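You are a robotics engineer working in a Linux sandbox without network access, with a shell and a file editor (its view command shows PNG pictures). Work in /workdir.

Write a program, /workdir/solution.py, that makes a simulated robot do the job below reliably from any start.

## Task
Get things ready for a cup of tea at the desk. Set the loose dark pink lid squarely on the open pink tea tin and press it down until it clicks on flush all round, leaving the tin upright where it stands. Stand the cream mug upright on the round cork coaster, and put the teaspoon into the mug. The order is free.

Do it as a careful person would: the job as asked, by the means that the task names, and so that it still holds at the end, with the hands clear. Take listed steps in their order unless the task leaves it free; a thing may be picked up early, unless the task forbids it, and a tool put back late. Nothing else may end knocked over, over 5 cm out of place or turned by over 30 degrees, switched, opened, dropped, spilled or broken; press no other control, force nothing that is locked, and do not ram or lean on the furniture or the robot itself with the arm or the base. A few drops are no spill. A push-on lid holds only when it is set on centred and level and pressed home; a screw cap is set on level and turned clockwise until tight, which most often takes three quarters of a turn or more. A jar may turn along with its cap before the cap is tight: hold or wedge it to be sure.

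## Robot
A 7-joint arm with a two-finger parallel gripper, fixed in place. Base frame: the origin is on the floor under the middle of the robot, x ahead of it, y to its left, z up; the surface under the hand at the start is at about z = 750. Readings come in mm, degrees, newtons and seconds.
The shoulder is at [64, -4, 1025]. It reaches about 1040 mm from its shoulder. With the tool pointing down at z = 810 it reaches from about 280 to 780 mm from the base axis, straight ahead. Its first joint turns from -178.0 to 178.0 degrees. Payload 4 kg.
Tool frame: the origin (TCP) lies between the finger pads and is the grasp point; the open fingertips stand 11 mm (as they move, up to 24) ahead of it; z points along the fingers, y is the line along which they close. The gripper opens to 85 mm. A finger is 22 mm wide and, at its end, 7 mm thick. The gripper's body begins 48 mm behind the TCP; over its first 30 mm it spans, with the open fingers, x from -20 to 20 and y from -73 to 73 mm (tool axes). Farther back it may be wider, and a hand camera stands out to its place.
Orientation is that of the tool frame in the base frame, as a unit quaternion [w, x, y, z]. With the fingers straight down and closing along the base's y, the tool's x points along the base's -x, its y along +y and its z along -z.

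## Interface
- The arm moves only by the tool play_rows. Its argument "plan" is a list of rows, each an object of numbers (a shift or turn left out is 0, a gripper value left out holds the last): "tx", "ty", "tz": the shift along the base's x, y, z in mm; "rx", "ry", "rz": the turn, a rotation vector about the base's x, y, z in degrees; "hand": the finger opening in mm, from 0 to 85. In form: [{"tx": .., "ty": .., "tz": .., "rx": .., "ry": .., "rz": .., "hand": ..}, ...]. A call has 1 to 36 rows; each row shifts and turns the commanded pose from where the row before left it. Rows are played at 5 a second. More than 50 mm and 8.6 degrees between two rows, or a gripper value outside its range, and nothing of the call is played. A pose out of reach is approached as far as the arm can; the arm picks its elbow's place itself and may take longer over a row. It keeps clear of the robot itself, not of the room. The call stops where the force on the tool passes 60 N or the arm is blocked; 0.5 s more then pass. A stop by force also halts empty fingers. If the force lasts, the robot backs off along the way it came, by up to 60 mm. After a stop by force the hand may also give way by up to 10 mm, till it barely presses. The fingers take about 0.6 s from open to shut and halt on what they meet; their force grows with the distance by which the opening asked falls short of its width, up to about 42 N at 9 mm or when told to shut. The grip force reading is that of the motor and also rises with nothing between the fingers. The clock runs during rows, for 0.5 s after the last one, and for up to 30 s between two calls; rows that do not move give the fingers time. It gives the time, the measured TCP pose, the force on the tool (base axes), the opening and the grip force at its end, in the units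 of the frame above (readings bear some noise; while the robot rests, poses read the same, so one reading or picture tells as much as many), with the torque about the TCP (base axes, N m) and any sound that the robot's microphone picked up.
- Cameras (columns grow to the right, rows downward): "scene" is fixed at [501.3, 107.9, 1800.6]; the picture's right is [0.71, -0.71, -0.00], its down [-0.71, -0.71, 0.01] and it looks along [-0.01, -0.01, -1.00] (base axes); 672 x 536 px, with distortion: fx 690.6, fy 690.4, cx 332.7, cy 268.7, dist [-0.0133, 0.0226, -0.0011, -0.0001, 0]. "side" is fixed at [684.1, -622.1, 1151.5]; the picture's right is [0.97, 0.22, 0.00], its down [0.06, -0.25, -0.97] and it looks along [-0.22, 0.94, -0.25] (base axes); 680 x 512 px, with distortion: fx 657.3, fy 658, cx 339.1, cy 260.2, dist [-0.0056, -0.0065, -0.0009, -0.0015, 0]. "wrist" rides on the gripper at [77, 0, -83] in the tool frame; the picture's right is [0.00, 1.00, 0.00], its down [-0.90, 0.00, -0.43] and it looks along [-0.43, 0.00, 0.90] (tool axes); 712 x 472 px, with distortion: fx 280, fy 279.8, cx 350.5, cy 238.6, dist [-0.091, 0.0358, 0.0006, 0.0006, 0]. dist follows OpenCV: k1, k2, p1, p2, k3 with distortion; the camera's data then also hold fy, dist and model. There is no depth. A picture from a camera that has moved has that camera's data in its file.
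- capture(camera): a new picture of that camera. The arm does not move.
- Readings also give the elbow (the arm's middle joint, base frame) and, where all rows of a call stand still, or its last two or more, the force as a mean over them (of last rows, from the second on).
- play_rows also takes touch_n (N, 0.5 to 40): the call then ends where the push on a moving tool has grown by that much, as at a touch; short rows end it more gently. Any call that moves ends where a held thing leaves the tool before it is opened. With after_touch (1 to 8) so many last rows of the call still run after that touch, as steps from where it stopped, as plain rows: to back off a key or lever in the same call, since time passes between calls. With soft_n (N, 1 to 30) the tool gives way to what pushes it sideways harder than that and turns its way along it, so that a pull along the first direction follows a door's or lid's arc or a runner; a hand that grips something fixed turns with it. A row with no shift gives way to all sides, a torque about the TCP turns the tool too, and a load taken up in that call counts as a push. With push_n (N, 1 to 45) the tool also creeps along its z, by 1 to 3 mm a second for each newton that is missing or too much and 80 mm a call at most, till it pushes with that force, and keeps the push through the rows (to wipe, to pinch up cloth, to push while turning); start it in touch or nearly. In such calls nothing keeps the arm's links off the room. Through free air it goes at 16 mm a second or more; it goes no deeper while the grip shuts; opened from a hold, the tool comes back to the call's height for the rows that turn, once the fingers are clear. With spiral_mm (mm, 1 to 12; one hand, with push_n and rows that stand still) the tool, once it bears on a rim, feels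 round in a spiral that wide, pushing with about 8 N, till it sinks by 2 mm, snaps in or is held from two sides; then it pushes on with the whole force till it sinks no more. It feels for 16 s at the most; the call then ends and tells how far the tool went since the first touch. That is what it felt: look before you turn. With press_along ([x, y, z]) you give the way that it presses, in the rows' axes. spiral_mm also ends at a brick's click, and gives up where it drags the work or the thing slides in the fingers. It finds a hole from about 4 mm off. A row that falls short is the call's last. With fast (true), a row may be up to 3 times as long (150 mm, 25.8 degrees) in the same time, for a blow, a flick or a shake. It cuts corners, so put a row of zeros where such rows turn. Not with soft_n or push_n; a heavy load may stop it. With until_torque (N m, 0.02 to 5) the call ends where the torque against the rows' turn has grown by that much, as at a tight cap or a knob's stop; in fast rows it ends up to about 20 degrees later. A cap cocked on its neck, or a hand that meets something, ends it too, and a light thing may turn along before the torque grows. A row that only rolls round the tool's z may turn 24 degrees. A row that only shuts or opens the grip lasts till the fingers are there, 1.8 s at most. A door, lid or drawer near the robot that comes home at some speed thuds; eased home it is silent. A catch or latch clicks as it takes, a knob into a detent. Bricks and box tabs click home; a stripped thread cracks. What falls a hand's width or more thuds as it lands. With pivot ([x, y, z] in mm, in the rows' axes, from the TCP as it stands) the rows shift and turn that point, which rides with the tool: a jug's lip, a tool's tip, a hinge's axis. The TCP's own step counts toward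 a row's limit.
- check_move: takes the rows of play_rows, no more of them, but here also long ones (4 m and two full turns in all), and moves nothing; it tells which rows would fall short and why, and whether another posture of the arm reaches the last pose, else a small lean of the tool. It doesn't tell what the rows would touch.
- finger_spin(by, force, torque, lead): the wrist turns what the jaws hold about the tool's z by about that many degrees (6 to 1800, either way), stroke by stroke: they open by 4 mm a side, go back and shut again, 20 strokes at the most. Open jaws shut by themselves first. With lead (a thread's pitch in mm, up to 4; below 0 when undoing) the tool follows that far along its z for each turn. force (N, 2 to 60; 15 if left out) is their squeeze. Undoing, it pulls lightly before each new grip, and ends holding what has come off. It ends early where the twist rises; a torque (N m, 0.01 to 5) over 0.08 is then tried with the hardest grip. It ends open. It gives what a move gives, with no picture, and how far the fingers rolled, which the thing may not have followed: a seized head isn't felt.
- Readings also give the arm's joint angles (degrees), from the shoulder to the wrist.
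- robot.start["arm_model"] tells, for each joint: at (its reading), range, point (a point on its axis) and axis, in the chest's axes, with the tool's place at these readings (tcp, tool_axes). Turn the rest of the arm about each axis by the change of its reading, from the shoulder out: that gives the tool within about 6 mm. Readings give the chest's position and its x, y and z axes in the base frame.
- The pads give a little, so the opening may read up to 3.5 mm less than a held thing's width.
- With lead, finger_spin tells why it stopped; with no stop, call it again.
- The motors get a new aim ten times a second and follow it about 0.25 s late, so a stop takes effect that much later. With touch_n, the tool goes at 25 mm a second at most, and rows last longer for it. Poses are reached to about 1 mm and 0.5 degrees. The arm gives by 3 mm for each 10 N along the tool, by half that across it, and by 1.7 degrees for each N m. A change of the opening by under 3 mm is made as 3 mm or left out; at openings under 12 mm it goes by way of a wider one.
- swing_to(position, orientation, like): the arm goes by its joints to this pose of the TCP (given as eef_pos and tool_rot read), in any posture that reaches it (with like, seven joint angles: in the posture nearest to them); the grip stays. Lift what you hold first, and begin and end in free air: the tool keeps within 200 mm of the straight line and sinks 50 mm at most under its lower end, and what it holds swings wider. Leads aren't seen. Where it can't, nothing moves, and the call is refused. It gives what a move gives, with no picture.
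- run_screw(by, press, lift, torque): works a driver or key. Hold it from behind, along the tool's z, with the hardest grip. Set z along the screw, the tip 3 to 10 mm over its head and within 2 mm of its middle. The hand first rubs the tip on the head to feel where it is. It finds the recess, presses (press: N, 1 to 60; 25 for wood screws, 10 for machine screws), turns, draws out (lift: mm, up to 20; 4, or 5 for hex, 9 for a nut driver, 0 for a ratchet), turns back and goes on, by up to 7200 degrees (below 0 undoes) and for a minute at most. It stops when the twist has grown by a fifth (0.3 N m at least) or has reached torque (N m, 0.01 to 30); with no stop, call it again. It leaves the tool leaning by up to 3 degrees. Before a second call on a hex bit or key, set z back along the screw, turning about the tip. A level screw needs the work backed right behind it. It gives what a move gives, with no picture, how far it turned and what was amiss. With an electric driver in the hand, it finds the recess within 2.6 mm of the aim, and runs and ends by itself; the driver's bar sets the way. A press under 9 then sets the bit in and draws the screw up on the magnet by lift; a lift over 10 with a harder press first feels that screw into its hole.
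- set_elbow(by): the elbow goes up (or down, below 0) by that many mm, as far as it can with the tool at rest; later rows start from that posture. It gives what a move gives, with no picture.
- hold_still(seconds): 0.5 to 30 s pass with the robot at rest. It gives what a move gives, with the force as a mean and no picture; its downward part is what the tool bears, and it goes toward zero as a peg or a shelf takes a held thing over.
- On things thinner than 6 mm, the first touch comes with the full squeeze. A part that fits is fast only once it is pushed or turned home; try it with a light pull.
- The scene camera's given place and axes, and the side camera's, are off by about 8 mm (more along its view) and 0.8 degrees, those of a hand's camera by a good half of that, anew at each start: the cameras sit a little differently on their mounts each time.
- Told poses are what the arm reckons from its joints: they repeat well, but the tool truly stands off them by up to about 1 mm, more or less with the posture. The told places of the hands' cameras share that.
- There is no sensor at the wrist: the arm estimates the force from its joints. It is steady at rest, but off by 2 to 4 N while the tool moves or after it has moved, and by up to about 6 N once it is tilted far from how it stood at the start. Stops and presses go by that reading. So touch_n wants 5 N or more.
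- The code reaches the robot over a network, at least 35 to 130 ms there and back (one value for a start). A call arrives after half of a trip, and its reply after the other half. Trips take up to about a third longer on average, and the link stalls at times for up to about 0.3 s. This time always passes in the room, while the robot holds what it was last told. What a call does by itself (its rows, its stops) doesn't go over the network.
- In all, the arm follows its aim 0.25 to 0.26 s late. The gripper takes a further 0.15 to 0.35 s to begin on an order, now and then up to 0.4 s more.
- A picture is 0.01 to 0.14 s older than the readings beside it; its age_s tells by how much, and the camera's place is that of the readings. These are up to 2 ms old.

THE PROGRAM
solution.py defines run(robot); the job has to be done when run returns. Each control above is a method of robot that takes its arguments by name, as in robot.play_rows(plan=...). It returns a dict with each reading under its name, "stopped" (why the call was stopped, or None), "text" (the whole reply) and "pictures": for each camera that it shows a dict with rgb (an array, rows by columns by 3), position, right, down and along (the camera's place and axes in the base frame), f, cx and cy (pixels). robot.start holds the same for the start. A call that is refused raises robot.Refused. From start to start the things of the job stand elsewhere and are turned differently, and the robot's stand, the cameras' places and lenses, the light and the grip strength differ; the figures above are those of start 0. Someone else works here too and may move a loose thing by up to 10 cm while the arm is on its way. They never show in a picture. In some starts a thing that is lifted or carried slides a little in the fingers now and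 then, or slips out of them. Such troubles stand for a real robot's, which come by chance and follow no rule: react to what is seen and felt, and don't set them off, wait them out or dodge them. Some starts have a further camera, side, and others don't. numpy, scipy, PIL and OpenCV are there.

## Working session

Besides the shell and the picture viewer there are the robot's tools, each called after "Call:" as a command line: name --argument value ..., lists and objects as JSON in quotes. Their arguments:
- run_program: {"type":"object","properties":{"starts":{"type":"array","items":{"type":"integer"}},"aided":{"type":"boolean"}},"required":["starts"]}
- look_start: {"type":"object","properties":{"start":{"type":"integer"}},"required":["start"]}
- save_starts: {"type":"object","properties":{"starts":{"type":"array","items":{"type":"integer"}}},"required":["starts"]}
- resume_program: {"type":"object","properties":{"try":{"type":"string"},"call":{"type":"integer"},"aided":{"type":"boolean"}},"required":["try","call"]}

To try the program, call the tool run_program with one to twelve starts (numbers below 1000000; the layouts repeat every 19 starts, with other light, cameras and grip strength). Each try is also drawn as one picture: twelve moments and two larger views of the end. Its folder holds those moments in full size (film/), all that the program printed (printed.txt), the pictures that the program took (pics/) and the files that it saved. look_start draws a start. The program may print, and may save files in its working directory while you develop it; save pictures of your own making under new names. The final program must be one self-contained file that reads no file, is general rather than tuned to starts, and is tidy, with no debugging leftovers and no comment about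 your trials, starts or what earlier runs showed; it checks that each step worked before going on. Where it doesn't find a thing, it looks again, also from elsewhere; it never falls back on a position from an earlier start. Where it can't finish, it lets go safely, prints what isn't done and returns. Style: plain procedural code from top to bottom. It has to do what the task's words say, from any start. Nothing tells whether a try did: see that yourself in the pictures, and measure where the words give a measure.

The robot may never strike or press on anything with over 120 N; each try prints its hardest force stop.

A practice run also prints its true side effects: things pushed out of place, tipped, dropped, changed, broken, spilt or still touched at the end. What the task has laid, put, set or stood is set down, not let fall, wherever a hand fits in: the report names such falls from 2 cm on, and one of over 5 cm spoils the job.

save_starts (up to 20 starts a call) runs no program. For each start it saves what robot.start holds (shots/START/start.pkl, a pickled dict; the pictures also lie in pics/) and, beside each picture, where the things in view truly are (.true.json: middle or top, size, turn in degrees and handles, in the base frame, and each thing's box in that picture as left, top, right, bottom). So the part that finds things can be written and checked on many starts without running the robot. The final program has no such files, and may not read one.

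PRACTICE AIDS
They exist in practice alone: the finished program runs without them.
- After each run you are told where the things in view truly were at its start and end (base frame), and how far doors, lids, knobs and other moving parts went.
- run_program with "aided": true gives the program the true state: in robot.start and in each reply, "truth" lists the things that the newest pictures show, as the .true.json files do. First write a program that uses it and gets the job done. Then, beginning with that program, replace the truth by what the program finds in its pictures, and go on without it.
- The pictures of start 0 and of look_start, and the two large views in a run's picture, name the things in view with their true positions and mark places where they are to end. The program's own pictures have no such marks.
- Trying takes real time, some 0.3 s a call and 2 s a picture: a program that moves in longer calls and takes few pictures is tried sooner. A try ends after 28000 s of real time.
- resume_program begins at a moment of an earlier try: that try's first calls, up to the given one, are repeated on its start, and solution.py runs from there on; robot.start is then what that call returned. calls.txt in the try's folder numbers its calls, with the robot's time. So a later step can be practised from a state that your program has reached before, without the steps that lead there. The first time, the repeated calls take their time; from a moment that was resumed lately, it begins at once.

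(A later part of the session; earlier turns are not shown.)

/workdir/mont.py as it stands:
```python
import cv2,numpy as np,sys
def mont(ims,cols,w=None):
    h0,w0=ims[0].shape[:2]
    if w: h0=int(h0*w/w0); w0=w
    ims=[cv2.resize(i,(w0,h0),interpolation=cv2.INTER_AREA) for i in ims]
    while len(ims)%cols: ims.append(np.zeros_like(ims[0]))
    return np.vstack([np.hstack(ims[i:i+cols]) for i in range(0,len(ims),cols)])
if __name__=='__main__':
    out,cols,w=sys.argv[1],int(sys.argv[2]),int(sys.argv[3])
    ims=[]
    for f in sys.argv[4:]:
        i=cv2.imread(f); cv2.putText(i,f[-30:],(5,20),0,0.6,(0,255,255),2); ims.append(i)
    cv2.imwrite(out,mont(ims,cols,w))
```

```bash
cd /workdir; ls runs/002_start0 runs/002_start0/pics | head -20; head -c 5500 runs/002_start0/printed.txt | tail -c 4300; head -5 runs/002_start0/calls.txt | cut -c1-300
```

```text
runs/002_start0:
calls.txt
film
film.png
log.pkl
pics
printed.txt
solution.py

runs/002_start0/pics:
000_scene.json
000_scene.png
000_side.json
000_side.png
000_wrist.json
000_wrist.png
002_wrist.json
002_wrist.png
005_wrist.json
005_wrist.png
0.0, -80.0]
chest position: [-0.0, 0.1, 1025.0]
chest axes: [[1.0, 0.0, 0.0], [0.0, 1.0, 0.0], [0.0, 0.0, 1.0]]
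taken
dict_keys(['stopped', 'text', 'taken', 'truth', 'pictures'])
[399. 429. 900.] [398.7, 428.6, 900.4] None [] 5.1 [0.3, 1.0, -0.2] [29.6, 46.4, -42.9, 76.4, 31.8, 69.4, 175.5]
[344. 414. 900.] [374.6, 422.4, 900.0] None [] 7.3 [1.0, -0.4, 2.5] [23.7, 85.8, -116.7, 80.8, 89.8, 116.9, 175.5]
[420. 414. 900.] [450.7, 422.4, 900.1] None [] 10.8 [0.3, 0.9, 1.3] [18.1, 71.8, -91.1, 68.6, 73.3, 97.6, 93.1]
[420. 414. 990.] [450.5, 421.9, 990.2] None [] 12.4 [1.4, 0.6, -0.7] [20.7, 63.1, -89.8, 58.8, 66.5, 103.6, 98.9]
[594. 310. 993.] [624.3, 317.2, 992.4] None [] 14.5 [0.5, -1.2, 0.3] [15.3, 65.0, -80.8, 32.4, 68.7, 106.1, 92.4]
[561. 357. 993.] [590.6, 364.9, 993.1] None [] 17.2 [0.8, -0.2, 0.2] [19.5, 65.9, -85.9, 34.2, 72.6, 107.3, 155.6]
[506. 342. 993.] [565.3, 357.7, 991.3] None [] 19.1 [0.7, 1.5, 0.3] [17.5, 73.6, -112.9, 45.3, 94.3, 117.5, 175.3]
[582. 342. 923.] [642.1, 357.9, 921.7] None [] 22.6 [0.7, -1.1, -0.2] [20.7, 72.7, -83.8, 26.7, 76.9, 102.7, 92.3]
[582. 342. 990.] [641.4, 357.5, 988.8] None [] 24.2 [-0.1, 0.3, -0.4] [30.9, 68.8, -79.3, 3.5, 78.2, 110.4, 105.8]
[544. 165. 900.] [602.9, 180.7, 898.9] None [] 26.6 [0.2, -0.4, -1.4] [-11.0, 67.2, -82.9, 69.5, 66.4, 91.8, 43.0]
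[511. 212. 900.] [569.6, 227.7, 898.6] None [] 29.3 [0.5, 0.9, 1.4] [-7.1, 70.4, -90.1, 73.3, 71.4, 95.7, 103.3]
[456. 197. 900.] [513.6, 213.2, 898.7] None [] 32.0 [1.5, -1.4, 1.7] [-11.3, 74.0, -99.7, 87.2, 74.6, 99.7, 161.9]
[532. 197. 900.] [590.9, 213.0, 898.7] None [] 35.5 [0.4, 1.8, 0.3] [-7.5, 69.1, -86.2, 69.4, 69.2, 94.3, 78.7]
[532. 197. 990.] [590.3, 213.4, 989.4] None [] 37.1 [0.6, 1.0, -1.8] [-4.9, 62.9, -89.6, 59.6, 66.1, 103.3, 83.2]
[733. -24. 975.] [747.5, 37.9, 975.9] None [] 39.7 [0.7, 0.4, 0.5] [1.8, 69.6, -75.6, 5.0, 74.4, 108.7, 102.1]
[700.  23. 975.] [714.5, 84.8, 976.7] None [] 42.4 [1.8, -0.4, -0.4] [-5.8, 67.0, -82.0, 30.5, 71.0, 105.1, 153.0]
[645.   8. 975.] [689.1, 78.4, 975.5] None [] 44.5 [0.2, 1.0, -0.3] [-10.3, 73.1, -106.8, 42.1, 90.4, 113.2, 175.4]
[721.   8. 905.] [765.3, 78.2, 904.5] None [] 48.0 [1.0, 0.2, -1.1] [3.8, 75.8, -86.9, 7.9, 85.3, 103.3, 97.6]
[721.   8. 990.] [764.3, 77.1, 923.8] None [] 49.4 [-1.5, 0.5, -1.1] [6.4, 74.5, -85.8, 1.7, 85.6, 104.7, 101.3]
[494. 498. 900.] [552.7, 531.8, 839.7] None [] 53.4 [0.5, 0.7, 0.3] [46.6, 80.7, -70.8, 3.5, 71.0, 98.0, 22.6]
[461. 545. 900.] [530.7, 558.4, 839.0] None [] 56.9 [1.7, 1.4, -1.3] [50.5, 81.3, -89.5, 1.2, 89.9, 97.7, 63.5]
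[406. 530. 900.] [474.1, 544.2, 839.7] None [] 59.8 [0.0, -0.5, 1.0] [36.7, 81.6, -94.3, 38.9, 87.8, 98.3, 109.3]
[482. 530. 900.] [549.6, 542.0, 838.8] None [] 63.9 [0.1, 2.0, -1.1] [48.4, 81.3, -88.9, 1.9, 89.7, 97.6, 35.1]
[482. 530. 990.] [549.8, 541.9, 838.8] None [] 64.8 [0.2, 2.0, -1.1] [48.4, 81.3, -88.9, 1.9, 89.7, 97.6, 35.1]
clock: 66.2
eef_pos: [549.7, 541.9, 838.8]
tool_rot: [0.008, 0.735, 0.678, 0.01]
force: [0.1, 2.1, -1.1]
mean force: [0.09, 2.04, -1.1]
torque: [-0.28, -0.05, -0.02]
width: 60.0
grip_force: 0.0
joint angles: [48.4, 81.3, -88.9, 1.9, 89.7, 97.6, 35.1]
elbow: [344.1, 303.1, 1094.9]
joints allow a turn about the tool's z of: [210.0, -140.0]
chest position: [-0.0, 0.1, 1025.0]
chest axes: [[1.0, 0.0, 0.0], [0.0, 1.0, 0.0], [0.0, 0.0, 1.0]]
clock: 67.9
eef_pos: [549.8, 541.9, 838.8]
tool_rot: [0.008, 0.735, 0.678, 0.01]
force: [0.1, 2.0, -1.1]
mean force: [0.1, 2.05, -1.11]
torque: [-0.27, -0.03, -0.05]
width: 30.0
grip_force: 0.1
joint angles: [48.4, 81.3, -88.9, 1.9, 89.7, 97.6, 35.1]
elbow: [344.1, 303.1, 1094.9]
joints allow a turn about the tool's z of: [210.0, -140.0]
chest position: [-0.0, 0.1, 1025.0]
chest axes: [[1.0, 0.0, 0.0], [0.0, 1.0, 0.0], [0.0, 0.0, 1.0]]
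clock: 69.6
eef_pos: [549.7, 541.9, 838.8]
tool_rot: [0.008, 0.735, 0.678, 0.01]
force: [0.1, 2.0, -1.0]
mean force: [0.09, 2.06, -1.12]
torque: [-0.28, -0.03, -0.03]
width: 0.0
grip_force: 31.4
joint angles: [48.4, 81.3, -88.9, 1.9, 89.7, 97.6, 35.1]
elbow: [344.1, 303.1, 1094.9]
joints allow a turn about the tool's z of: [210.0, -140.0]
chest position: [-0.0, 0.1, 1025.0]
chest axes: [[1.0, 0.0, 0.0], [0.0, 1.0, 0.0], [0.0, 0.0, 1.0]]
would fall short: row 1 (row 1: joint 4 at its end (1 is at the shoulder); s1 2.4 s play_rows
2 2.5 s capture
3 5.1 s play_rows
4 5.2 s capture
5 7.3 s play_rows
```

```bash
cd /workdir; python3 -c "
import pickle,cv2,numpy as np
from mont import mont
L=pickle.load(open('runs/002_start0/log.pkl','rb'))
print(L[0][1]['text'], L[0][2]['text'])
ims=[L[i][1]['pictures']['wrist']['rgb'][...,::-1].copy() for i in (0,4,7,11,14,18)]
cv2.imwrite('v/a.png',mont(ims,2,900))
print([ (round(l[1]['pictures']['wrist']['age_s'],2)) for l in L])
"
```

```text
taken clock: 2.4
eef_pos: [431.9, 382.0, 899.4]
tool_rot: [0.0, 0.0, 1.0, -0.001]
force: [1.2, 0.8, 1.1]
torque: [-0.01, 0.05, -0.09]
width: 85.2
grip_force: 0.0
joint angles: [44.6, 37.7, -1.7, 80.6, 1.2, 61.8, 133.5]
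elbow: [246.9, 177.1, 1357.9]
joints allow a turn about the tool's z of: [350.0, -80.0]
chest position: [-0.0, 0.1, 1025.0]
chest axes: [[1.0, 0.0, 0.0], [0.0, 1.0, 0.0], [0.0, 0.0, 1.0]]
[0.04, 0.04, 0.03, 0.03, 0.02, 0.03, 0.03, 0.04, 0.03, 0.03, 0.03, 0.03, 0.04, 0.04, 0.04, 0.04, 0.02, 0.02, 0.03, 0.04, 0.04, 0.02, 0.04]
```

View /workdir/v/a.png

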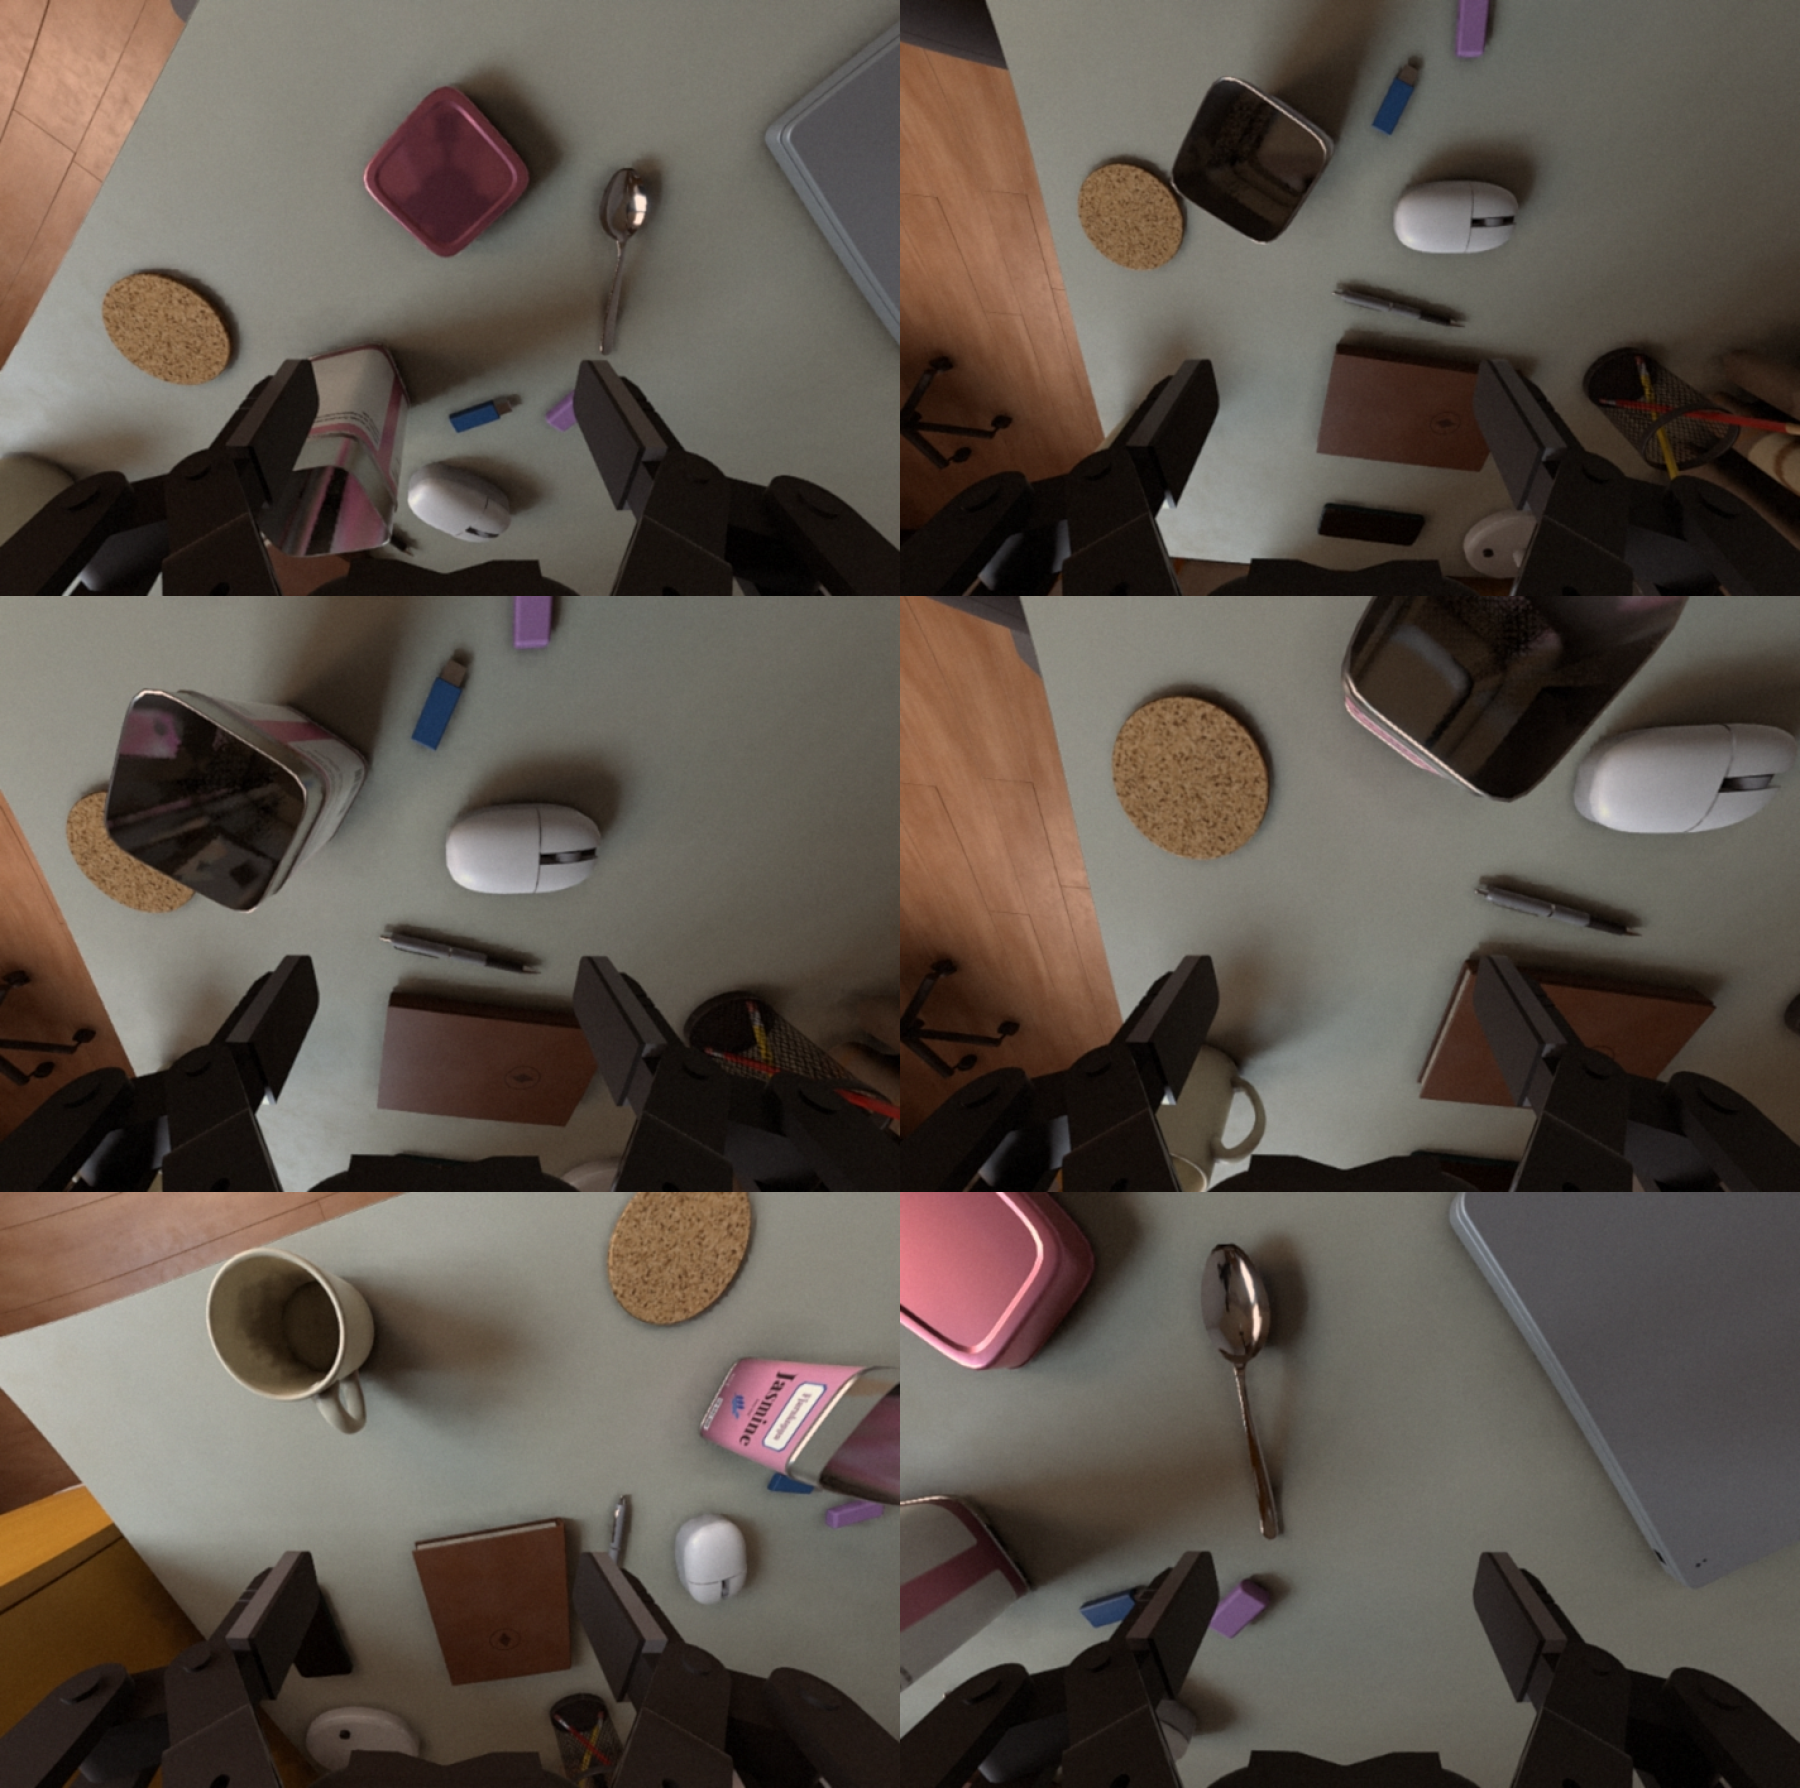

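```bash
cd /workdir; cat > dev.py <<'E'
import numpy as np, cv2, pickle, json
from scipy.spatial.transform import Rotation as Rot
from scipy.optimize import least_squares
from mont import mont
np.set_printoptions(precision=2,suppress=True,linewidth=160)
def cam_of(p,m=np.zeros(6)):
    A=np.array([p['right'],p['down'],p['along']],float).T
    u,_,vt=np.linalg.svd(A);A=u@vt
    return dict(p,o=np.array(p['position'])+A@m[:3],A=A@Rot.from_rotvec(m[3:],degrees=True).as_matrix())
def project(c,P):
    q=(np.asarray(P,float)-c['o'])@c['A'];z=np.maximum(q[...,2],1);x=q[...,0]/z;y=q[...,1]/z
    k1,k2,p1,p2,k3=c['dist'];r=x*x+y*y;g=1+r*(k1+r*(k2+r*k3))
    return np.stack([c['cx']+c['f']*(x*g+2*p1*x*y+p2*(r+2*x*x)),c['cy']+c['fy']*(y*g+p1*(r+2*y*y)+2*p2*x*y)],-1)
def rays(c,uv):
    K=np.array([[c['f'],0,c['cx']],[0,c['fy'],c['cy']],[0,0,1]])
    n=cv2.undistortPointsIter(np.array(uv,float).reshape(-1,1,2),K,np.array(c['dist']),None,None,(3,50,1e-9)).reshape(-1,2)
    return np.c_[n,np.ones(len(n))]@c['A'].T
def onplane(c,uv,z):
    d=rays(c,uv);return c['o']+d*((z-c['o'][2])/d[:,2:3])
def rect(c,ctr,z,half,res,yaw=0):
    g=np.arange(-half,half+res/2,res);X,Y=np.meshgrid(g,-g);a=np.radians(yaw)
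    P=np.stack([ctr[0]+X*np.cos(a)-Y*np.sin(a),ctr[1]+X*np.sin(a)+Y*np.cos(a),X*0+z],-1)
    uv=project(c,P).astype(np.float32)
    return cv2.remap(c['rgb'],uv[...,0],uv[...,1],cv2.INTER_CUBIC),P
def tri(cs,uvs):
    A=np.zeros((3,3));b=np.zeros(3)
    for c,uv in zip(cs,uvs):
        d=rays(c,[uv])[0];d/=np.linalg.norm(d);M=np.eye(3)-np.outer(d,d);A+=M;b+=M@c['o']
    return np.linalg.solve(A,b)
E
cat > t1.py <<'E'
from dev import *
L=pickle.load(open('runs/002_start0/log.pkl','rb'))
P=[l[1]['pictures']['wrist'] for l in L]
ref,G=rect(cam_of(P[11]),(494,165),756,64,0.5);g0=cv2.cvtColor(ref,cv2.COLOR_RGB2GRAY)
pts=[(128+i*40,128+j*40) for i in(-1,0,1) for j in(-1,0,1)]
obs=[]
for i,p in enumerate(P[:20]):
    im,_=rect(cam_of(p),(494,165),756,64,0.5);g=cv2.cvtColor(im,cv2.COLOR_RGB2GRAY);n=0
    for k,(x,y) in enumerate(pts):
        s=cv2.matchTemplate(g[y-50:y+51,x-50:x+51],g0[y-20:y+21,x-20:x+21],cv2.TM_CCOEFF_NORMED)
        _,m,_,(a,b)=cv2.minMaxLoc(s)
        if m>.6 and 0<a<60 and 0<b<60:
            da=.5*(s[b,a-1]-s[b,a+1])/(s[b,a-1]+s[b,a+1]-2*m);db=.5*(s[b-1,a]-s[b+1,a])/(s[b-1,a]+s[b+1,a]-2*m)
            W=G[y,x]+[(a+da-30)*.5,-(b+db-30)*.5,0];obs.append((i,k,project(cam_of(p),W)));n+=1
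    print(i,n,end='; ')
def res(v):
    cs=[cam_of(p,v[:6]) for p in P]
    return np.concatenate([project(cs[i],[*v[6+2*k:8+2*k],756])-uv for i,k,uv in obs])
r=least_squares(res,np.r_[np.zeros(6),np.ravel([G[y,x][:2] for x,y in pts])],loss='soft_l1',f_scale=.3)
print(r.x[:6],np.sqrt(np.mean(r.fun**2)))
for i in sorted(set(o[0] for o in obs)): print(i,np.mean([r.fun.reshape(-1,2)[n] for n,o in enumerate(obs) if o[0]==i],0))
m=r.x[:6]
ims=[]
for i,c,z,yaw in((0,(382,382),767,-45),(4,(544,310),863,16),(14,(672,-39),845,54),(11,(494,165),756,0),(18,(444,498),758,-173),(7,(544,310),863,16)):
    im,_=rect(cam_of(P[i],m),c,z,75,0.25,yaw);im=cv2.convertScaleAbs(im[...,::-1],alpha=1.5)
    for t in range(-70,71,10):
        cv2.line(im,(300+t*4,296),(300+t*4,304),(0,255,255),1);cv2.line(im,(296,300+t*4),(304,300+t*4),(0,255,255),1)
    ims.append(im)
cv2.imwrite('v/a.png',mont(ims,3))
E
python3 t1.py
```

```text
0 9; 1 0; 2 0; 3 9; 4 9; 5 0; 6 0; 7 3; 8 9; 9 9; 10 9; 11 9; 12 0; 13 0; 14 8; 15 0; 16 0; 17 0; 18 0; 19 0; [ 1.34  4.51  3.64  0.29 -0.51 -0.08] 0.14726512181819362
0 [-0.01 -0.06]
3 [0.21 0.03]
4 [-0.28  0.1 ]
7 [-0.51  0.02]
8 [ 0.06 -0.04]
9 [ 0.13 -0.17]
10 [-0.13 -0.06]
11 [-0.06  0.16]
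14 [0.09 0.08]
```

View /workdir/v/a.png

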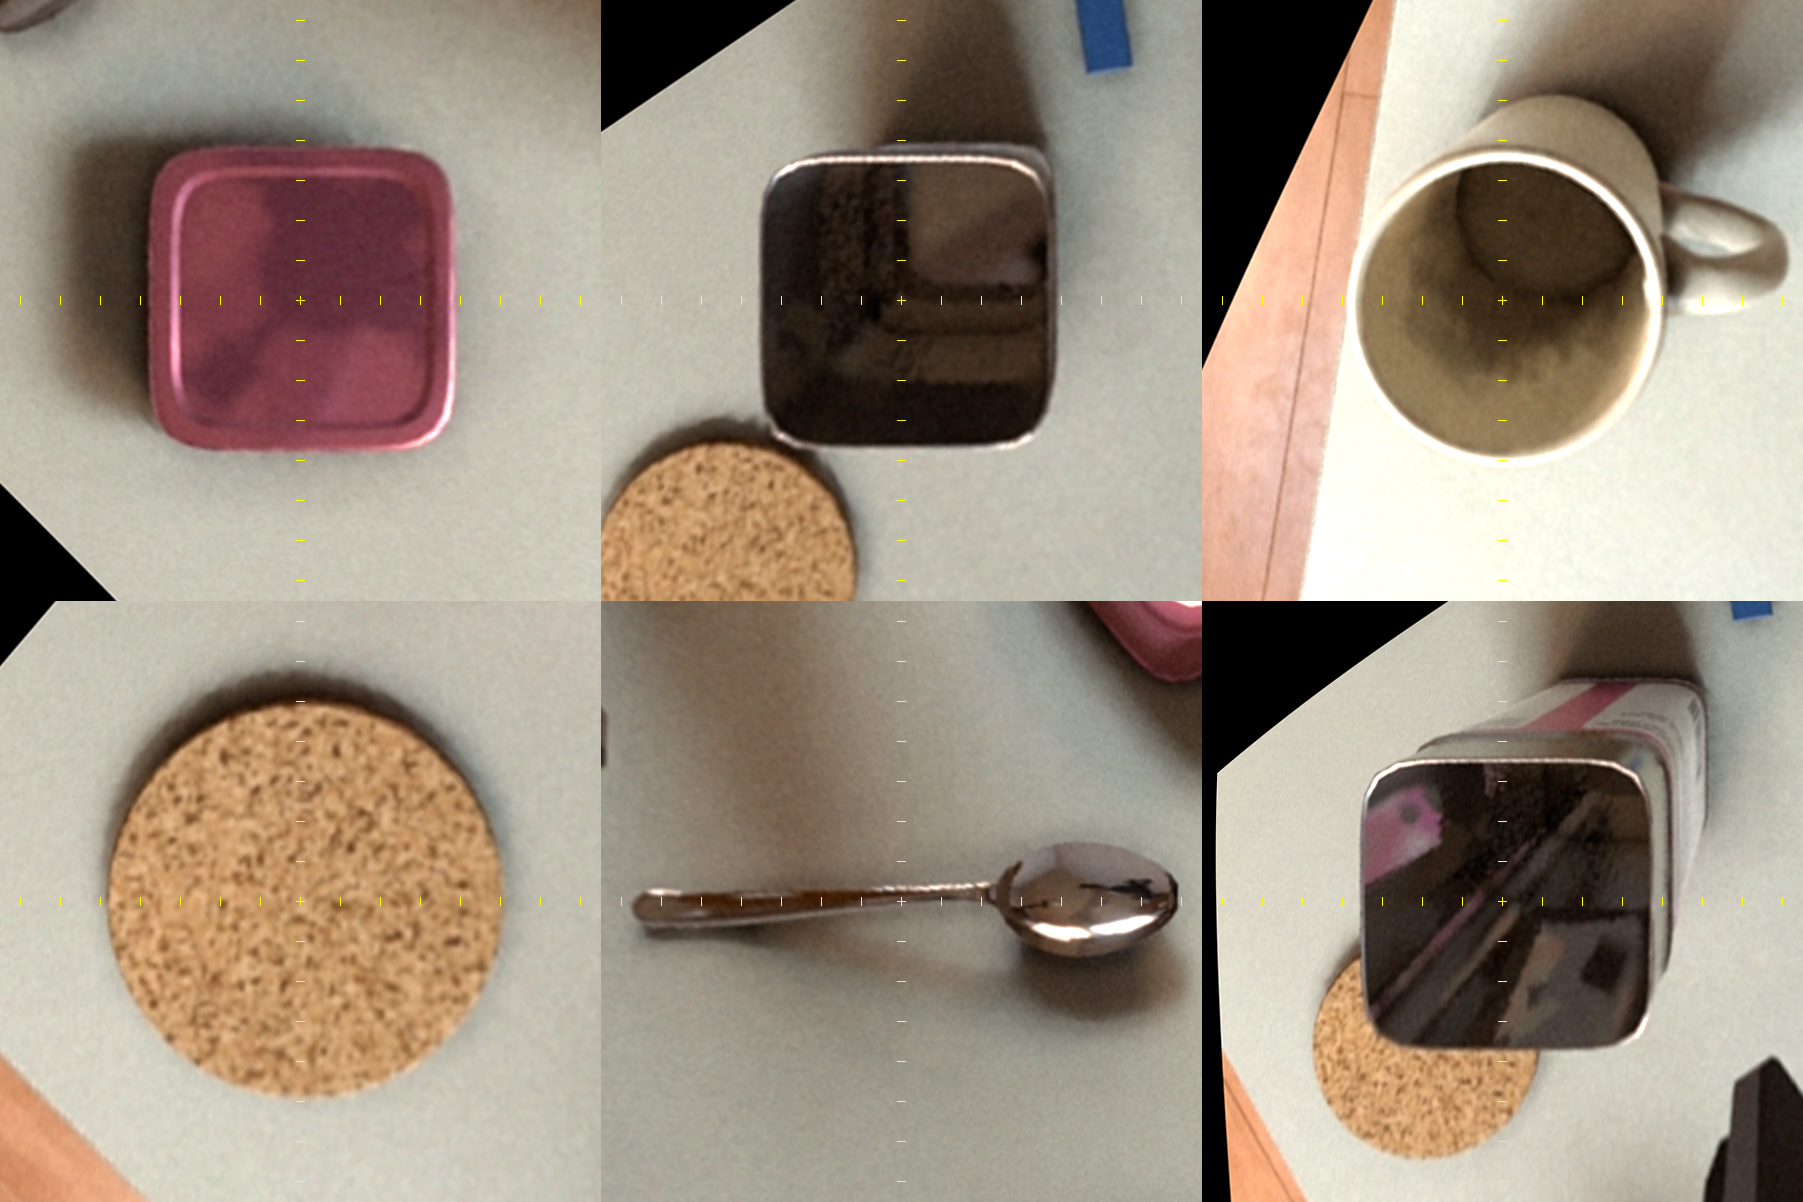

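```bash
cd /workdir; cat > t2.py <<'E'
from dev import *
ims=[]
def plane(c,o,a,b,half=150,res=.5):
    g=np.arange(-half,half+res/2,res);X,Y=np.meshgrid(g,-g)
    P=np.array(o)+X[...,None]*np.array(a)+Y[...,None]*np.array(b);uv=project(c,P).astype(np.float32)
    im=cv2.convertScaleAbs(cv2.remap(c['rgb'],uv[...,0],uv[...,1],cv2.INTER_CUBIC)[...,::-1],alpha=1.6)
    for t in range(0,601,100):
        im[t,::4]=(0,255,255);im[::4,t]=(0,255,255)
    return im
s=pickle.load(open('shots/4/start.pkl','rb'))
ims.append(plane(cam_of(s['pictures']['side']),np.array(s['eef_pos'])+[0,0,100],[1,0,0],[0,0,1]))
u=np.array([1,1,0])/2**.5;v=np.array([1,-1,0])/2**.5
for i in range(19):
    s=pickle.load(open(f'shots/{i}/start.pkl','rb'));T={t['name']:t for t in json.load(open(f'shots/{i}/pics/000_scene.true.json'))['things']}
    m=T['mug'];a=np.radians(m['yaw']);c=np.array(m['centre'])-19*np.array([np.cos(a),np.sin(a),0])
    o=s['pictures']['scene']['position']
    print(i,'mug u,v',round(c@u),round(c@v),'r',round(np.hypot(c[0]-60,c[1])),'cam',round(o@u),round(o@v),[round(np.hypot(T[k]['centre'][0]-60,T[k]['centre'][1])) for k in('tea tin','coaster','teaspoon')])
    if i in(16,15): ims.append(plane(cam_of(s['pictures']['scene']),c*[1,1,0]+[0,0,750]+100*u,v,u,300,1))
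cv2.imwrite('v/a.png',mont(ims,3))
E
python3 t2.py
```

```text
0 mug u,v 447 503 r 613 cam 431 278 [575, 464, 629]
1 mug u,v 602 470 r 704 cam 642 -189 [444, 510, 710]
2 mug u,v 490 634 r 742 cam 553 61 [396, 425, 634]
3 mug u,v 540 446 r 641 cam 451 260 [434, 607, 599]
4 mug u,v 503 626 r 743 cam 731 245 [503, 671, 622]
5 mug u,v 554 455 r 657 cam 509 307 [590, 468, 657]
6 mug u,v 570 681 r 828 cam 667 614 [509, 646, 515]
7 mug u,v 620 593 r 798 cam 510 357 [564, 645, 606]
8 mug u,v 544 513 r 688 cam 648 368 [526, 578, 508]
9 mug u,v 502 687 r 792 cam 789 495 [451, 623, 707]
10 mug u,v 651 584 r 815 cam 727 187 [515, 566, 566]
11 mug u,v 514 581 r 716 cam 787 339 [613, 523, 662]
12 mug u,v 535 575 r 726 cam 669 97 [613, 572, 725]
13 mug u,v 530 453 r 637 cam 374 -13 [491, 505, 662]
14 mug u,v 647 452 r 730 cam 617 274 [476, 625, 728]
15 mug u,v 560 587 r 751 cam 595 -183 [559, 440, 565]
16 mug u,v 588 640 r 809 cam 679 252 [480, 666, 710]
17 mug u,v 232 687 r 672 cam 552 383 [564, 466, 692]
18 mug u,v 602 434 r 683 cam 386 -5 [480, 600, 434]
```

View /workdir/v/a.png

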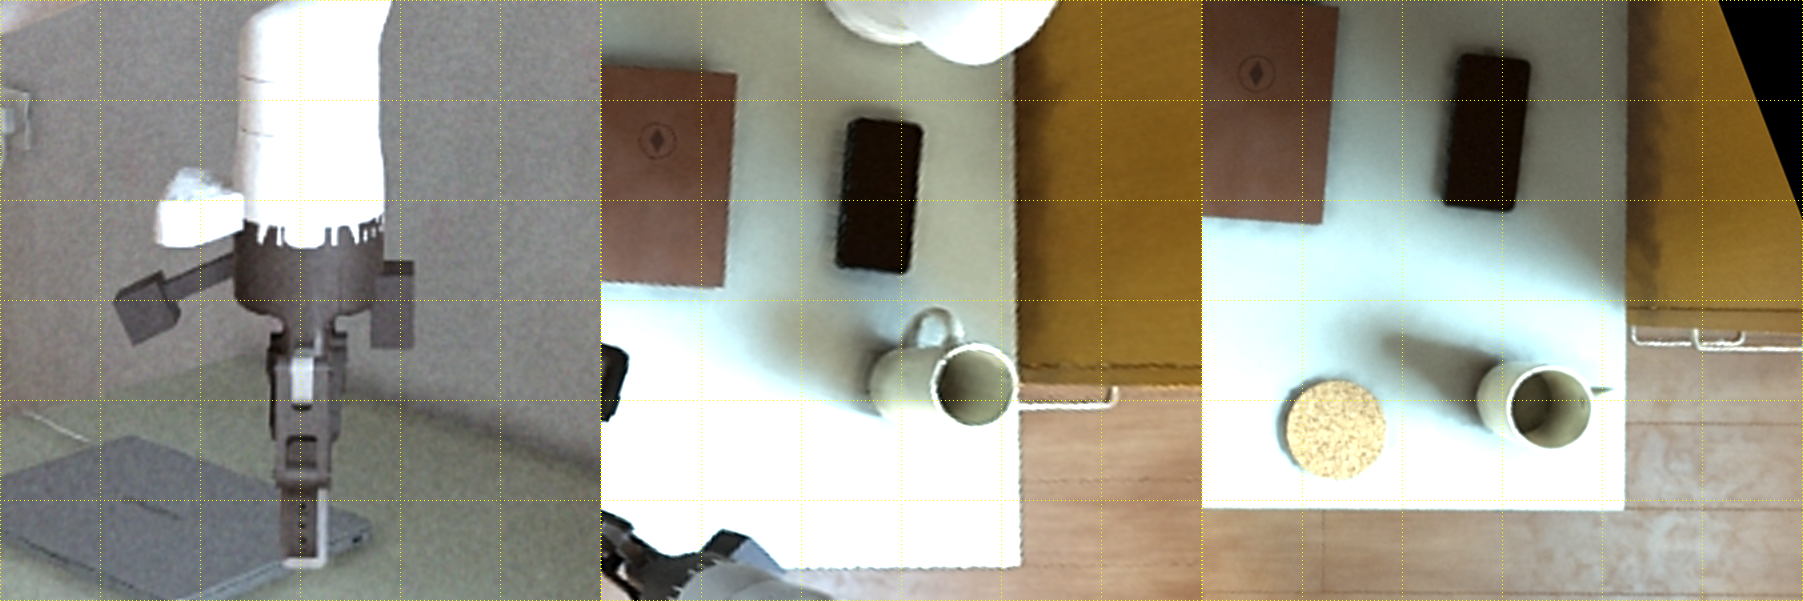

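Call:
save_starts --starts '[20,21,22,23,24,25,26,27,28,29,30,31,32,33,34,35,36,37,38,39]'

```text
shots/20: start.pkl, pics/000_scene.true.json, pics/000_wrist.true.json, pics/000_side.true.json
shots/21: start.pkl, pics/000_scene.true.json, pics/000_wrist.true.json, pics/000_side.true.json
shots/22: start.pkl, pics/000_scene.true.json, pics/000_wrist.true.json, pics/000_side.true.json
shots/23: start.pkl, pics/000_scene.true.json, pics/000_wrist.true.json, pics/000_side.true.json
shots/24: start.pkl, pics/000_scene.true.json, pics/000_wrist.true.json, pics/000_side.true.json
shots/25: start.pkl, pics/000_scene.true.json, pics/000_wrist.true.json, pics/000_side.true.json
shots/26: start.pkl, pics/000_scene.true.json, pics/000_wrist.true.json, pics/000_side.true.json
shots/27: start.pkl, pics/000_scene.true.json, pics/000_wrist.true.json, pics/000_side.true.json
shots/28: start.pkl, pics/000_scene.true.json, pics/000_wrist.true.json, pics/000_side.true.json
shots/29: start.pkl, pics/000_scene.true.json, pics/000_wrist.true.json, pics/000_side.true.json
shots/30: start.pkl, pics/000_scene.true.json, pics/000_wrist.true.json, pics/000_side.true.json
shots/31: start.pkl, pics/000_scene.true.json, pics/000_wrist.true.json, pics/000_side.true.json
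shots/32: start.pkl, pics/000_scene.true.json, pics/000_wrist.true.json, pics/000_side.true.json
shots/33: start.pkl, pics/000_scene.true.json, pics/000_wrist.true.json, pics/000_side.true.json
shots/34: start.pkl, pics/000_scene.true.json, pics/000_wrist.true.json, pics/000_side.true.json
shots/35: start.pkl, pics/000_scene.true.json, pics/000_wrist.true.json, pics/000_side.true.json
shots/36: start.pkl, pics/000_scene.true.json, pics/000_wrist.true.json, pics/000_side.true.json
shots/37: start.pkl, pics/000_scene.true.json, pics/000_wrist.true.json, pics/000_side.true.json
shots/38: start.pkl, pics/000_scene.true.json, pics/000_wrist.true.json, pics/000_side.true.json
shots/39: start.pkl, pics/000_scene.true.json, pics/000_wrist.true.json, pics/000_side.true.json
```

Call:
save_starts --starts '[40,41,42,43,44,45,46,47,48,49,50,51,52,53,54,55,56,57,58,59]'

```text
shots/40: start.pkl, pics/000_scene.true.json, pics/000_wrist.true.json, pics/000_side.true.json
shots/41: start.pkl, pics/000_scene.true.json, pics/000_wrist.true.json, pics/000_side.true.json
shots/42: start.pkl, pics/000_scene.true.json, pics/000_wrist.true.json, pics/000_side.true.json
shots/43: start.pkl, pics/000_scene.true.json, pics/000_wrist.true.json, pics/000_side.true.json
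shots/44: start.pkl, pics/000_scene.true.json, pics/000_wrist.true.json, pics/000_side.true.json
shots/45: start.pkl, pics/000_scene.true.json, pics/000_wrist.true.json, pics/000_side.true.json
shots/46: start.pkl, pics/000_scene.true.json, pics/000_wrist.true.json, pics/000_side.true.json
shots/47: start.pkl, pics/000_scene.true.json, pics/000_wrist.true.json, pics/000_side.true.json
shots/48: start.pkl, pics/000_scene.true.json, pics/000_wrist.true.json, pics/000_side.true.json
shots/49: start.pkl, pics/000_scene.true.json, pics/000_wrist.true.json, pics/000_side.true.json
shots/50: start.pkl, pics/000_scene.true.json, pics/000_wrist.true.json, pics/000_side.true.json
shots/51: start.pkl, pics/000_scene.true.json, pics/000_wrist.true.json, pics/000_side.true.json
shots/52: start.pkl, pics/000_scene.true.json, pics/000_wrist.true.json, pics/000_side.true.json
shots/53: start.pkl, pics/000_scene.true.json, pics/000_wrist.true.json, pics/000_side.true.json
shots/54: start.pkl, pics/000_scene.true.json, pics/000_wrist.true.json, pics/000_side.true.json
shots/55: start.pkl, pics/000_scene.true.json, pics/000_wrist.true.json, pics/000_side.true.json
shots/56: start.pkl, pics/000_scene.true.json, pics/000_wrist.true.json, pics/000_side.true.json
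shots/57: start.pkl, pics/000_scene.true.json, pics/000_wrist.true.json, pics/000_side.true.json
shots/58: start.pkl, pics/000_scene.true.json, pics/000_wrist.true.json, pics/000_side.true.json
shots/59: start.pkl, pics/000_scene.true.json, pics/000_wrist.true.json, pics/000_side.true.json
```

Call:
save_starts --starts '[60,61,62,63,64,65,66,67,68,69,70,71,72,73,74,75,76,77,78,79]'

```text
shots/60: start.pkl, pics/000_scene.true.json, pics/000_wrist.true.json, pics/000_side.true.json
shots/61: start.pkl, pics/000_scene.true.json, pics/000_wrist.true.json, pics/000_side.true.json
shots/62: start.pkl, pics/000_scene.true.json, pics/000_wrist.true.json, pics/000_side.true.json
shots/63: start.pkl, pics/000_scene.true.json, pics/000_wrist.true.json, pics/000_side.true.json
shots/64: start.pkl, pics/000_scene.true.json, pics/000_wrist.true.json, pics/000_side.true.json
shots/65: start.pkl, pics/000_scene.true.json, pics/000_wrist.true.json, pics/000_side.true.json
shots/66: start.pkl, pics/000_scene.true.json, pics/000_wrist.true.json, pics/000_side.true.json
shots/67: start.pkl, pics/000_scene.true.json, pics/000_wrist.true.json, pics/000_side.true.json
shots/68: start.pkl, pics/000_scene.true.json, pics/000_wrist.true.json, pics/000_side.true.json
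shots/69: start.pkl, pics/000_scene.true.json, pics/000_wrist.true.json, pics/000_side.true.json
shots/70: start.pkl, pics/000_scene.true.json, pics/000_wrist.true.json, pics/000_side.true.json
shots/71: start.pkl, pics/000_scene.true.json, pics/000_wrist.true.json, pics/000_side.true.json
shots/72: start.pkl, pics/000_scene.true.json, pics/000_wrist.true.json, pics/000_side.true.json
shots/73: start.pkl, pics/000_scene.true.json, pics/000_wrist.true.json, pics/000_side.true.json
shots/74: start.pkl, pics/000_scene.true.json, pics/000_wrist.true.json, pics/000_side.true.json
shots/75: start.pkl, pics/000_scene.true.json, pics/000_wrist.true.json, pics/000_side.true.json
shots/76: start.pkl, pics/000_scene.true.json, pics/000_wrist.true.json, pics/000_side.true.json
shots/77: start.pkl, pics/000_scene.true.json, pics/000_wrist.true.json, pics/000_side.true.json
shots/78: start.pkl, pics/000_scene.true.json, pics/000_wrist.true.json, pics/000_side.true.json
shots/79: start.pkl, pics/000_scene.true.json, pics/000_wrist.true.json, pics/000_side.true.json
```

```bash
cd /workdir; cat > t3.py <<'E'
from dev import *
ims=[]
def plane(c,o,a,b,res=.2):
    X,Y=np.meshgrid(np.arange(-90,90.1,res),-np.arange(-25,25.1,res))
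    P=np.array(o)+X[...,None]*np.array(a)+Y[...,None]*np.array(b);uv=project(c,P).astype(np.float32)
    im=cv2.convertScaleAbs(cv2.remap(c['rgb'],uv[...,0],uv[...,1],cv2.INTER_CUBIC)[...,::-1],alpha=1.6)
    for t in range(25,251,50): im[t,::6]=(0,255,255)
    im[125,::2]=(0,0,255)
    for t in range(0,901,50): im[::6,t]=(0,255,255)
    return im
L=pickle.load(open('runs/002_start0/log.pkl','rb'))
P=[l[1]['pictures']['wrist'] for l in L];m=np.array([ 1.34 ,4.51,3.64,0.29,-0.51,-0.08])
a=np.radians(-173);d=np.array([np.cos(a),np.sin(a),0]);n=np.array([-d[1],d[0],0])
for i in (0,3,18,16):
    c=cam_of(P[i],m);o=c['o']-[444,498,750];print(i,o@d,o@n,o[2])
    ims.append(plane(c,[444,498,750],d,[0,0,1]) if i!=16 else plane(c,[444,498,758],d,n))
cv2.imwrite('v/a.png',mont(ims,2))
E
python3 t3.py
```

```text
0 96.89713989225929 104.32629211761177 230.26537240645234
3 73.81820785375018 67.96657129063135 230.9689782251661
18 35.767509291736424 -42.77098993298978 170.19693352713568
16 -140.91355360515303 -85.88095731225134 170.17962614455791
```

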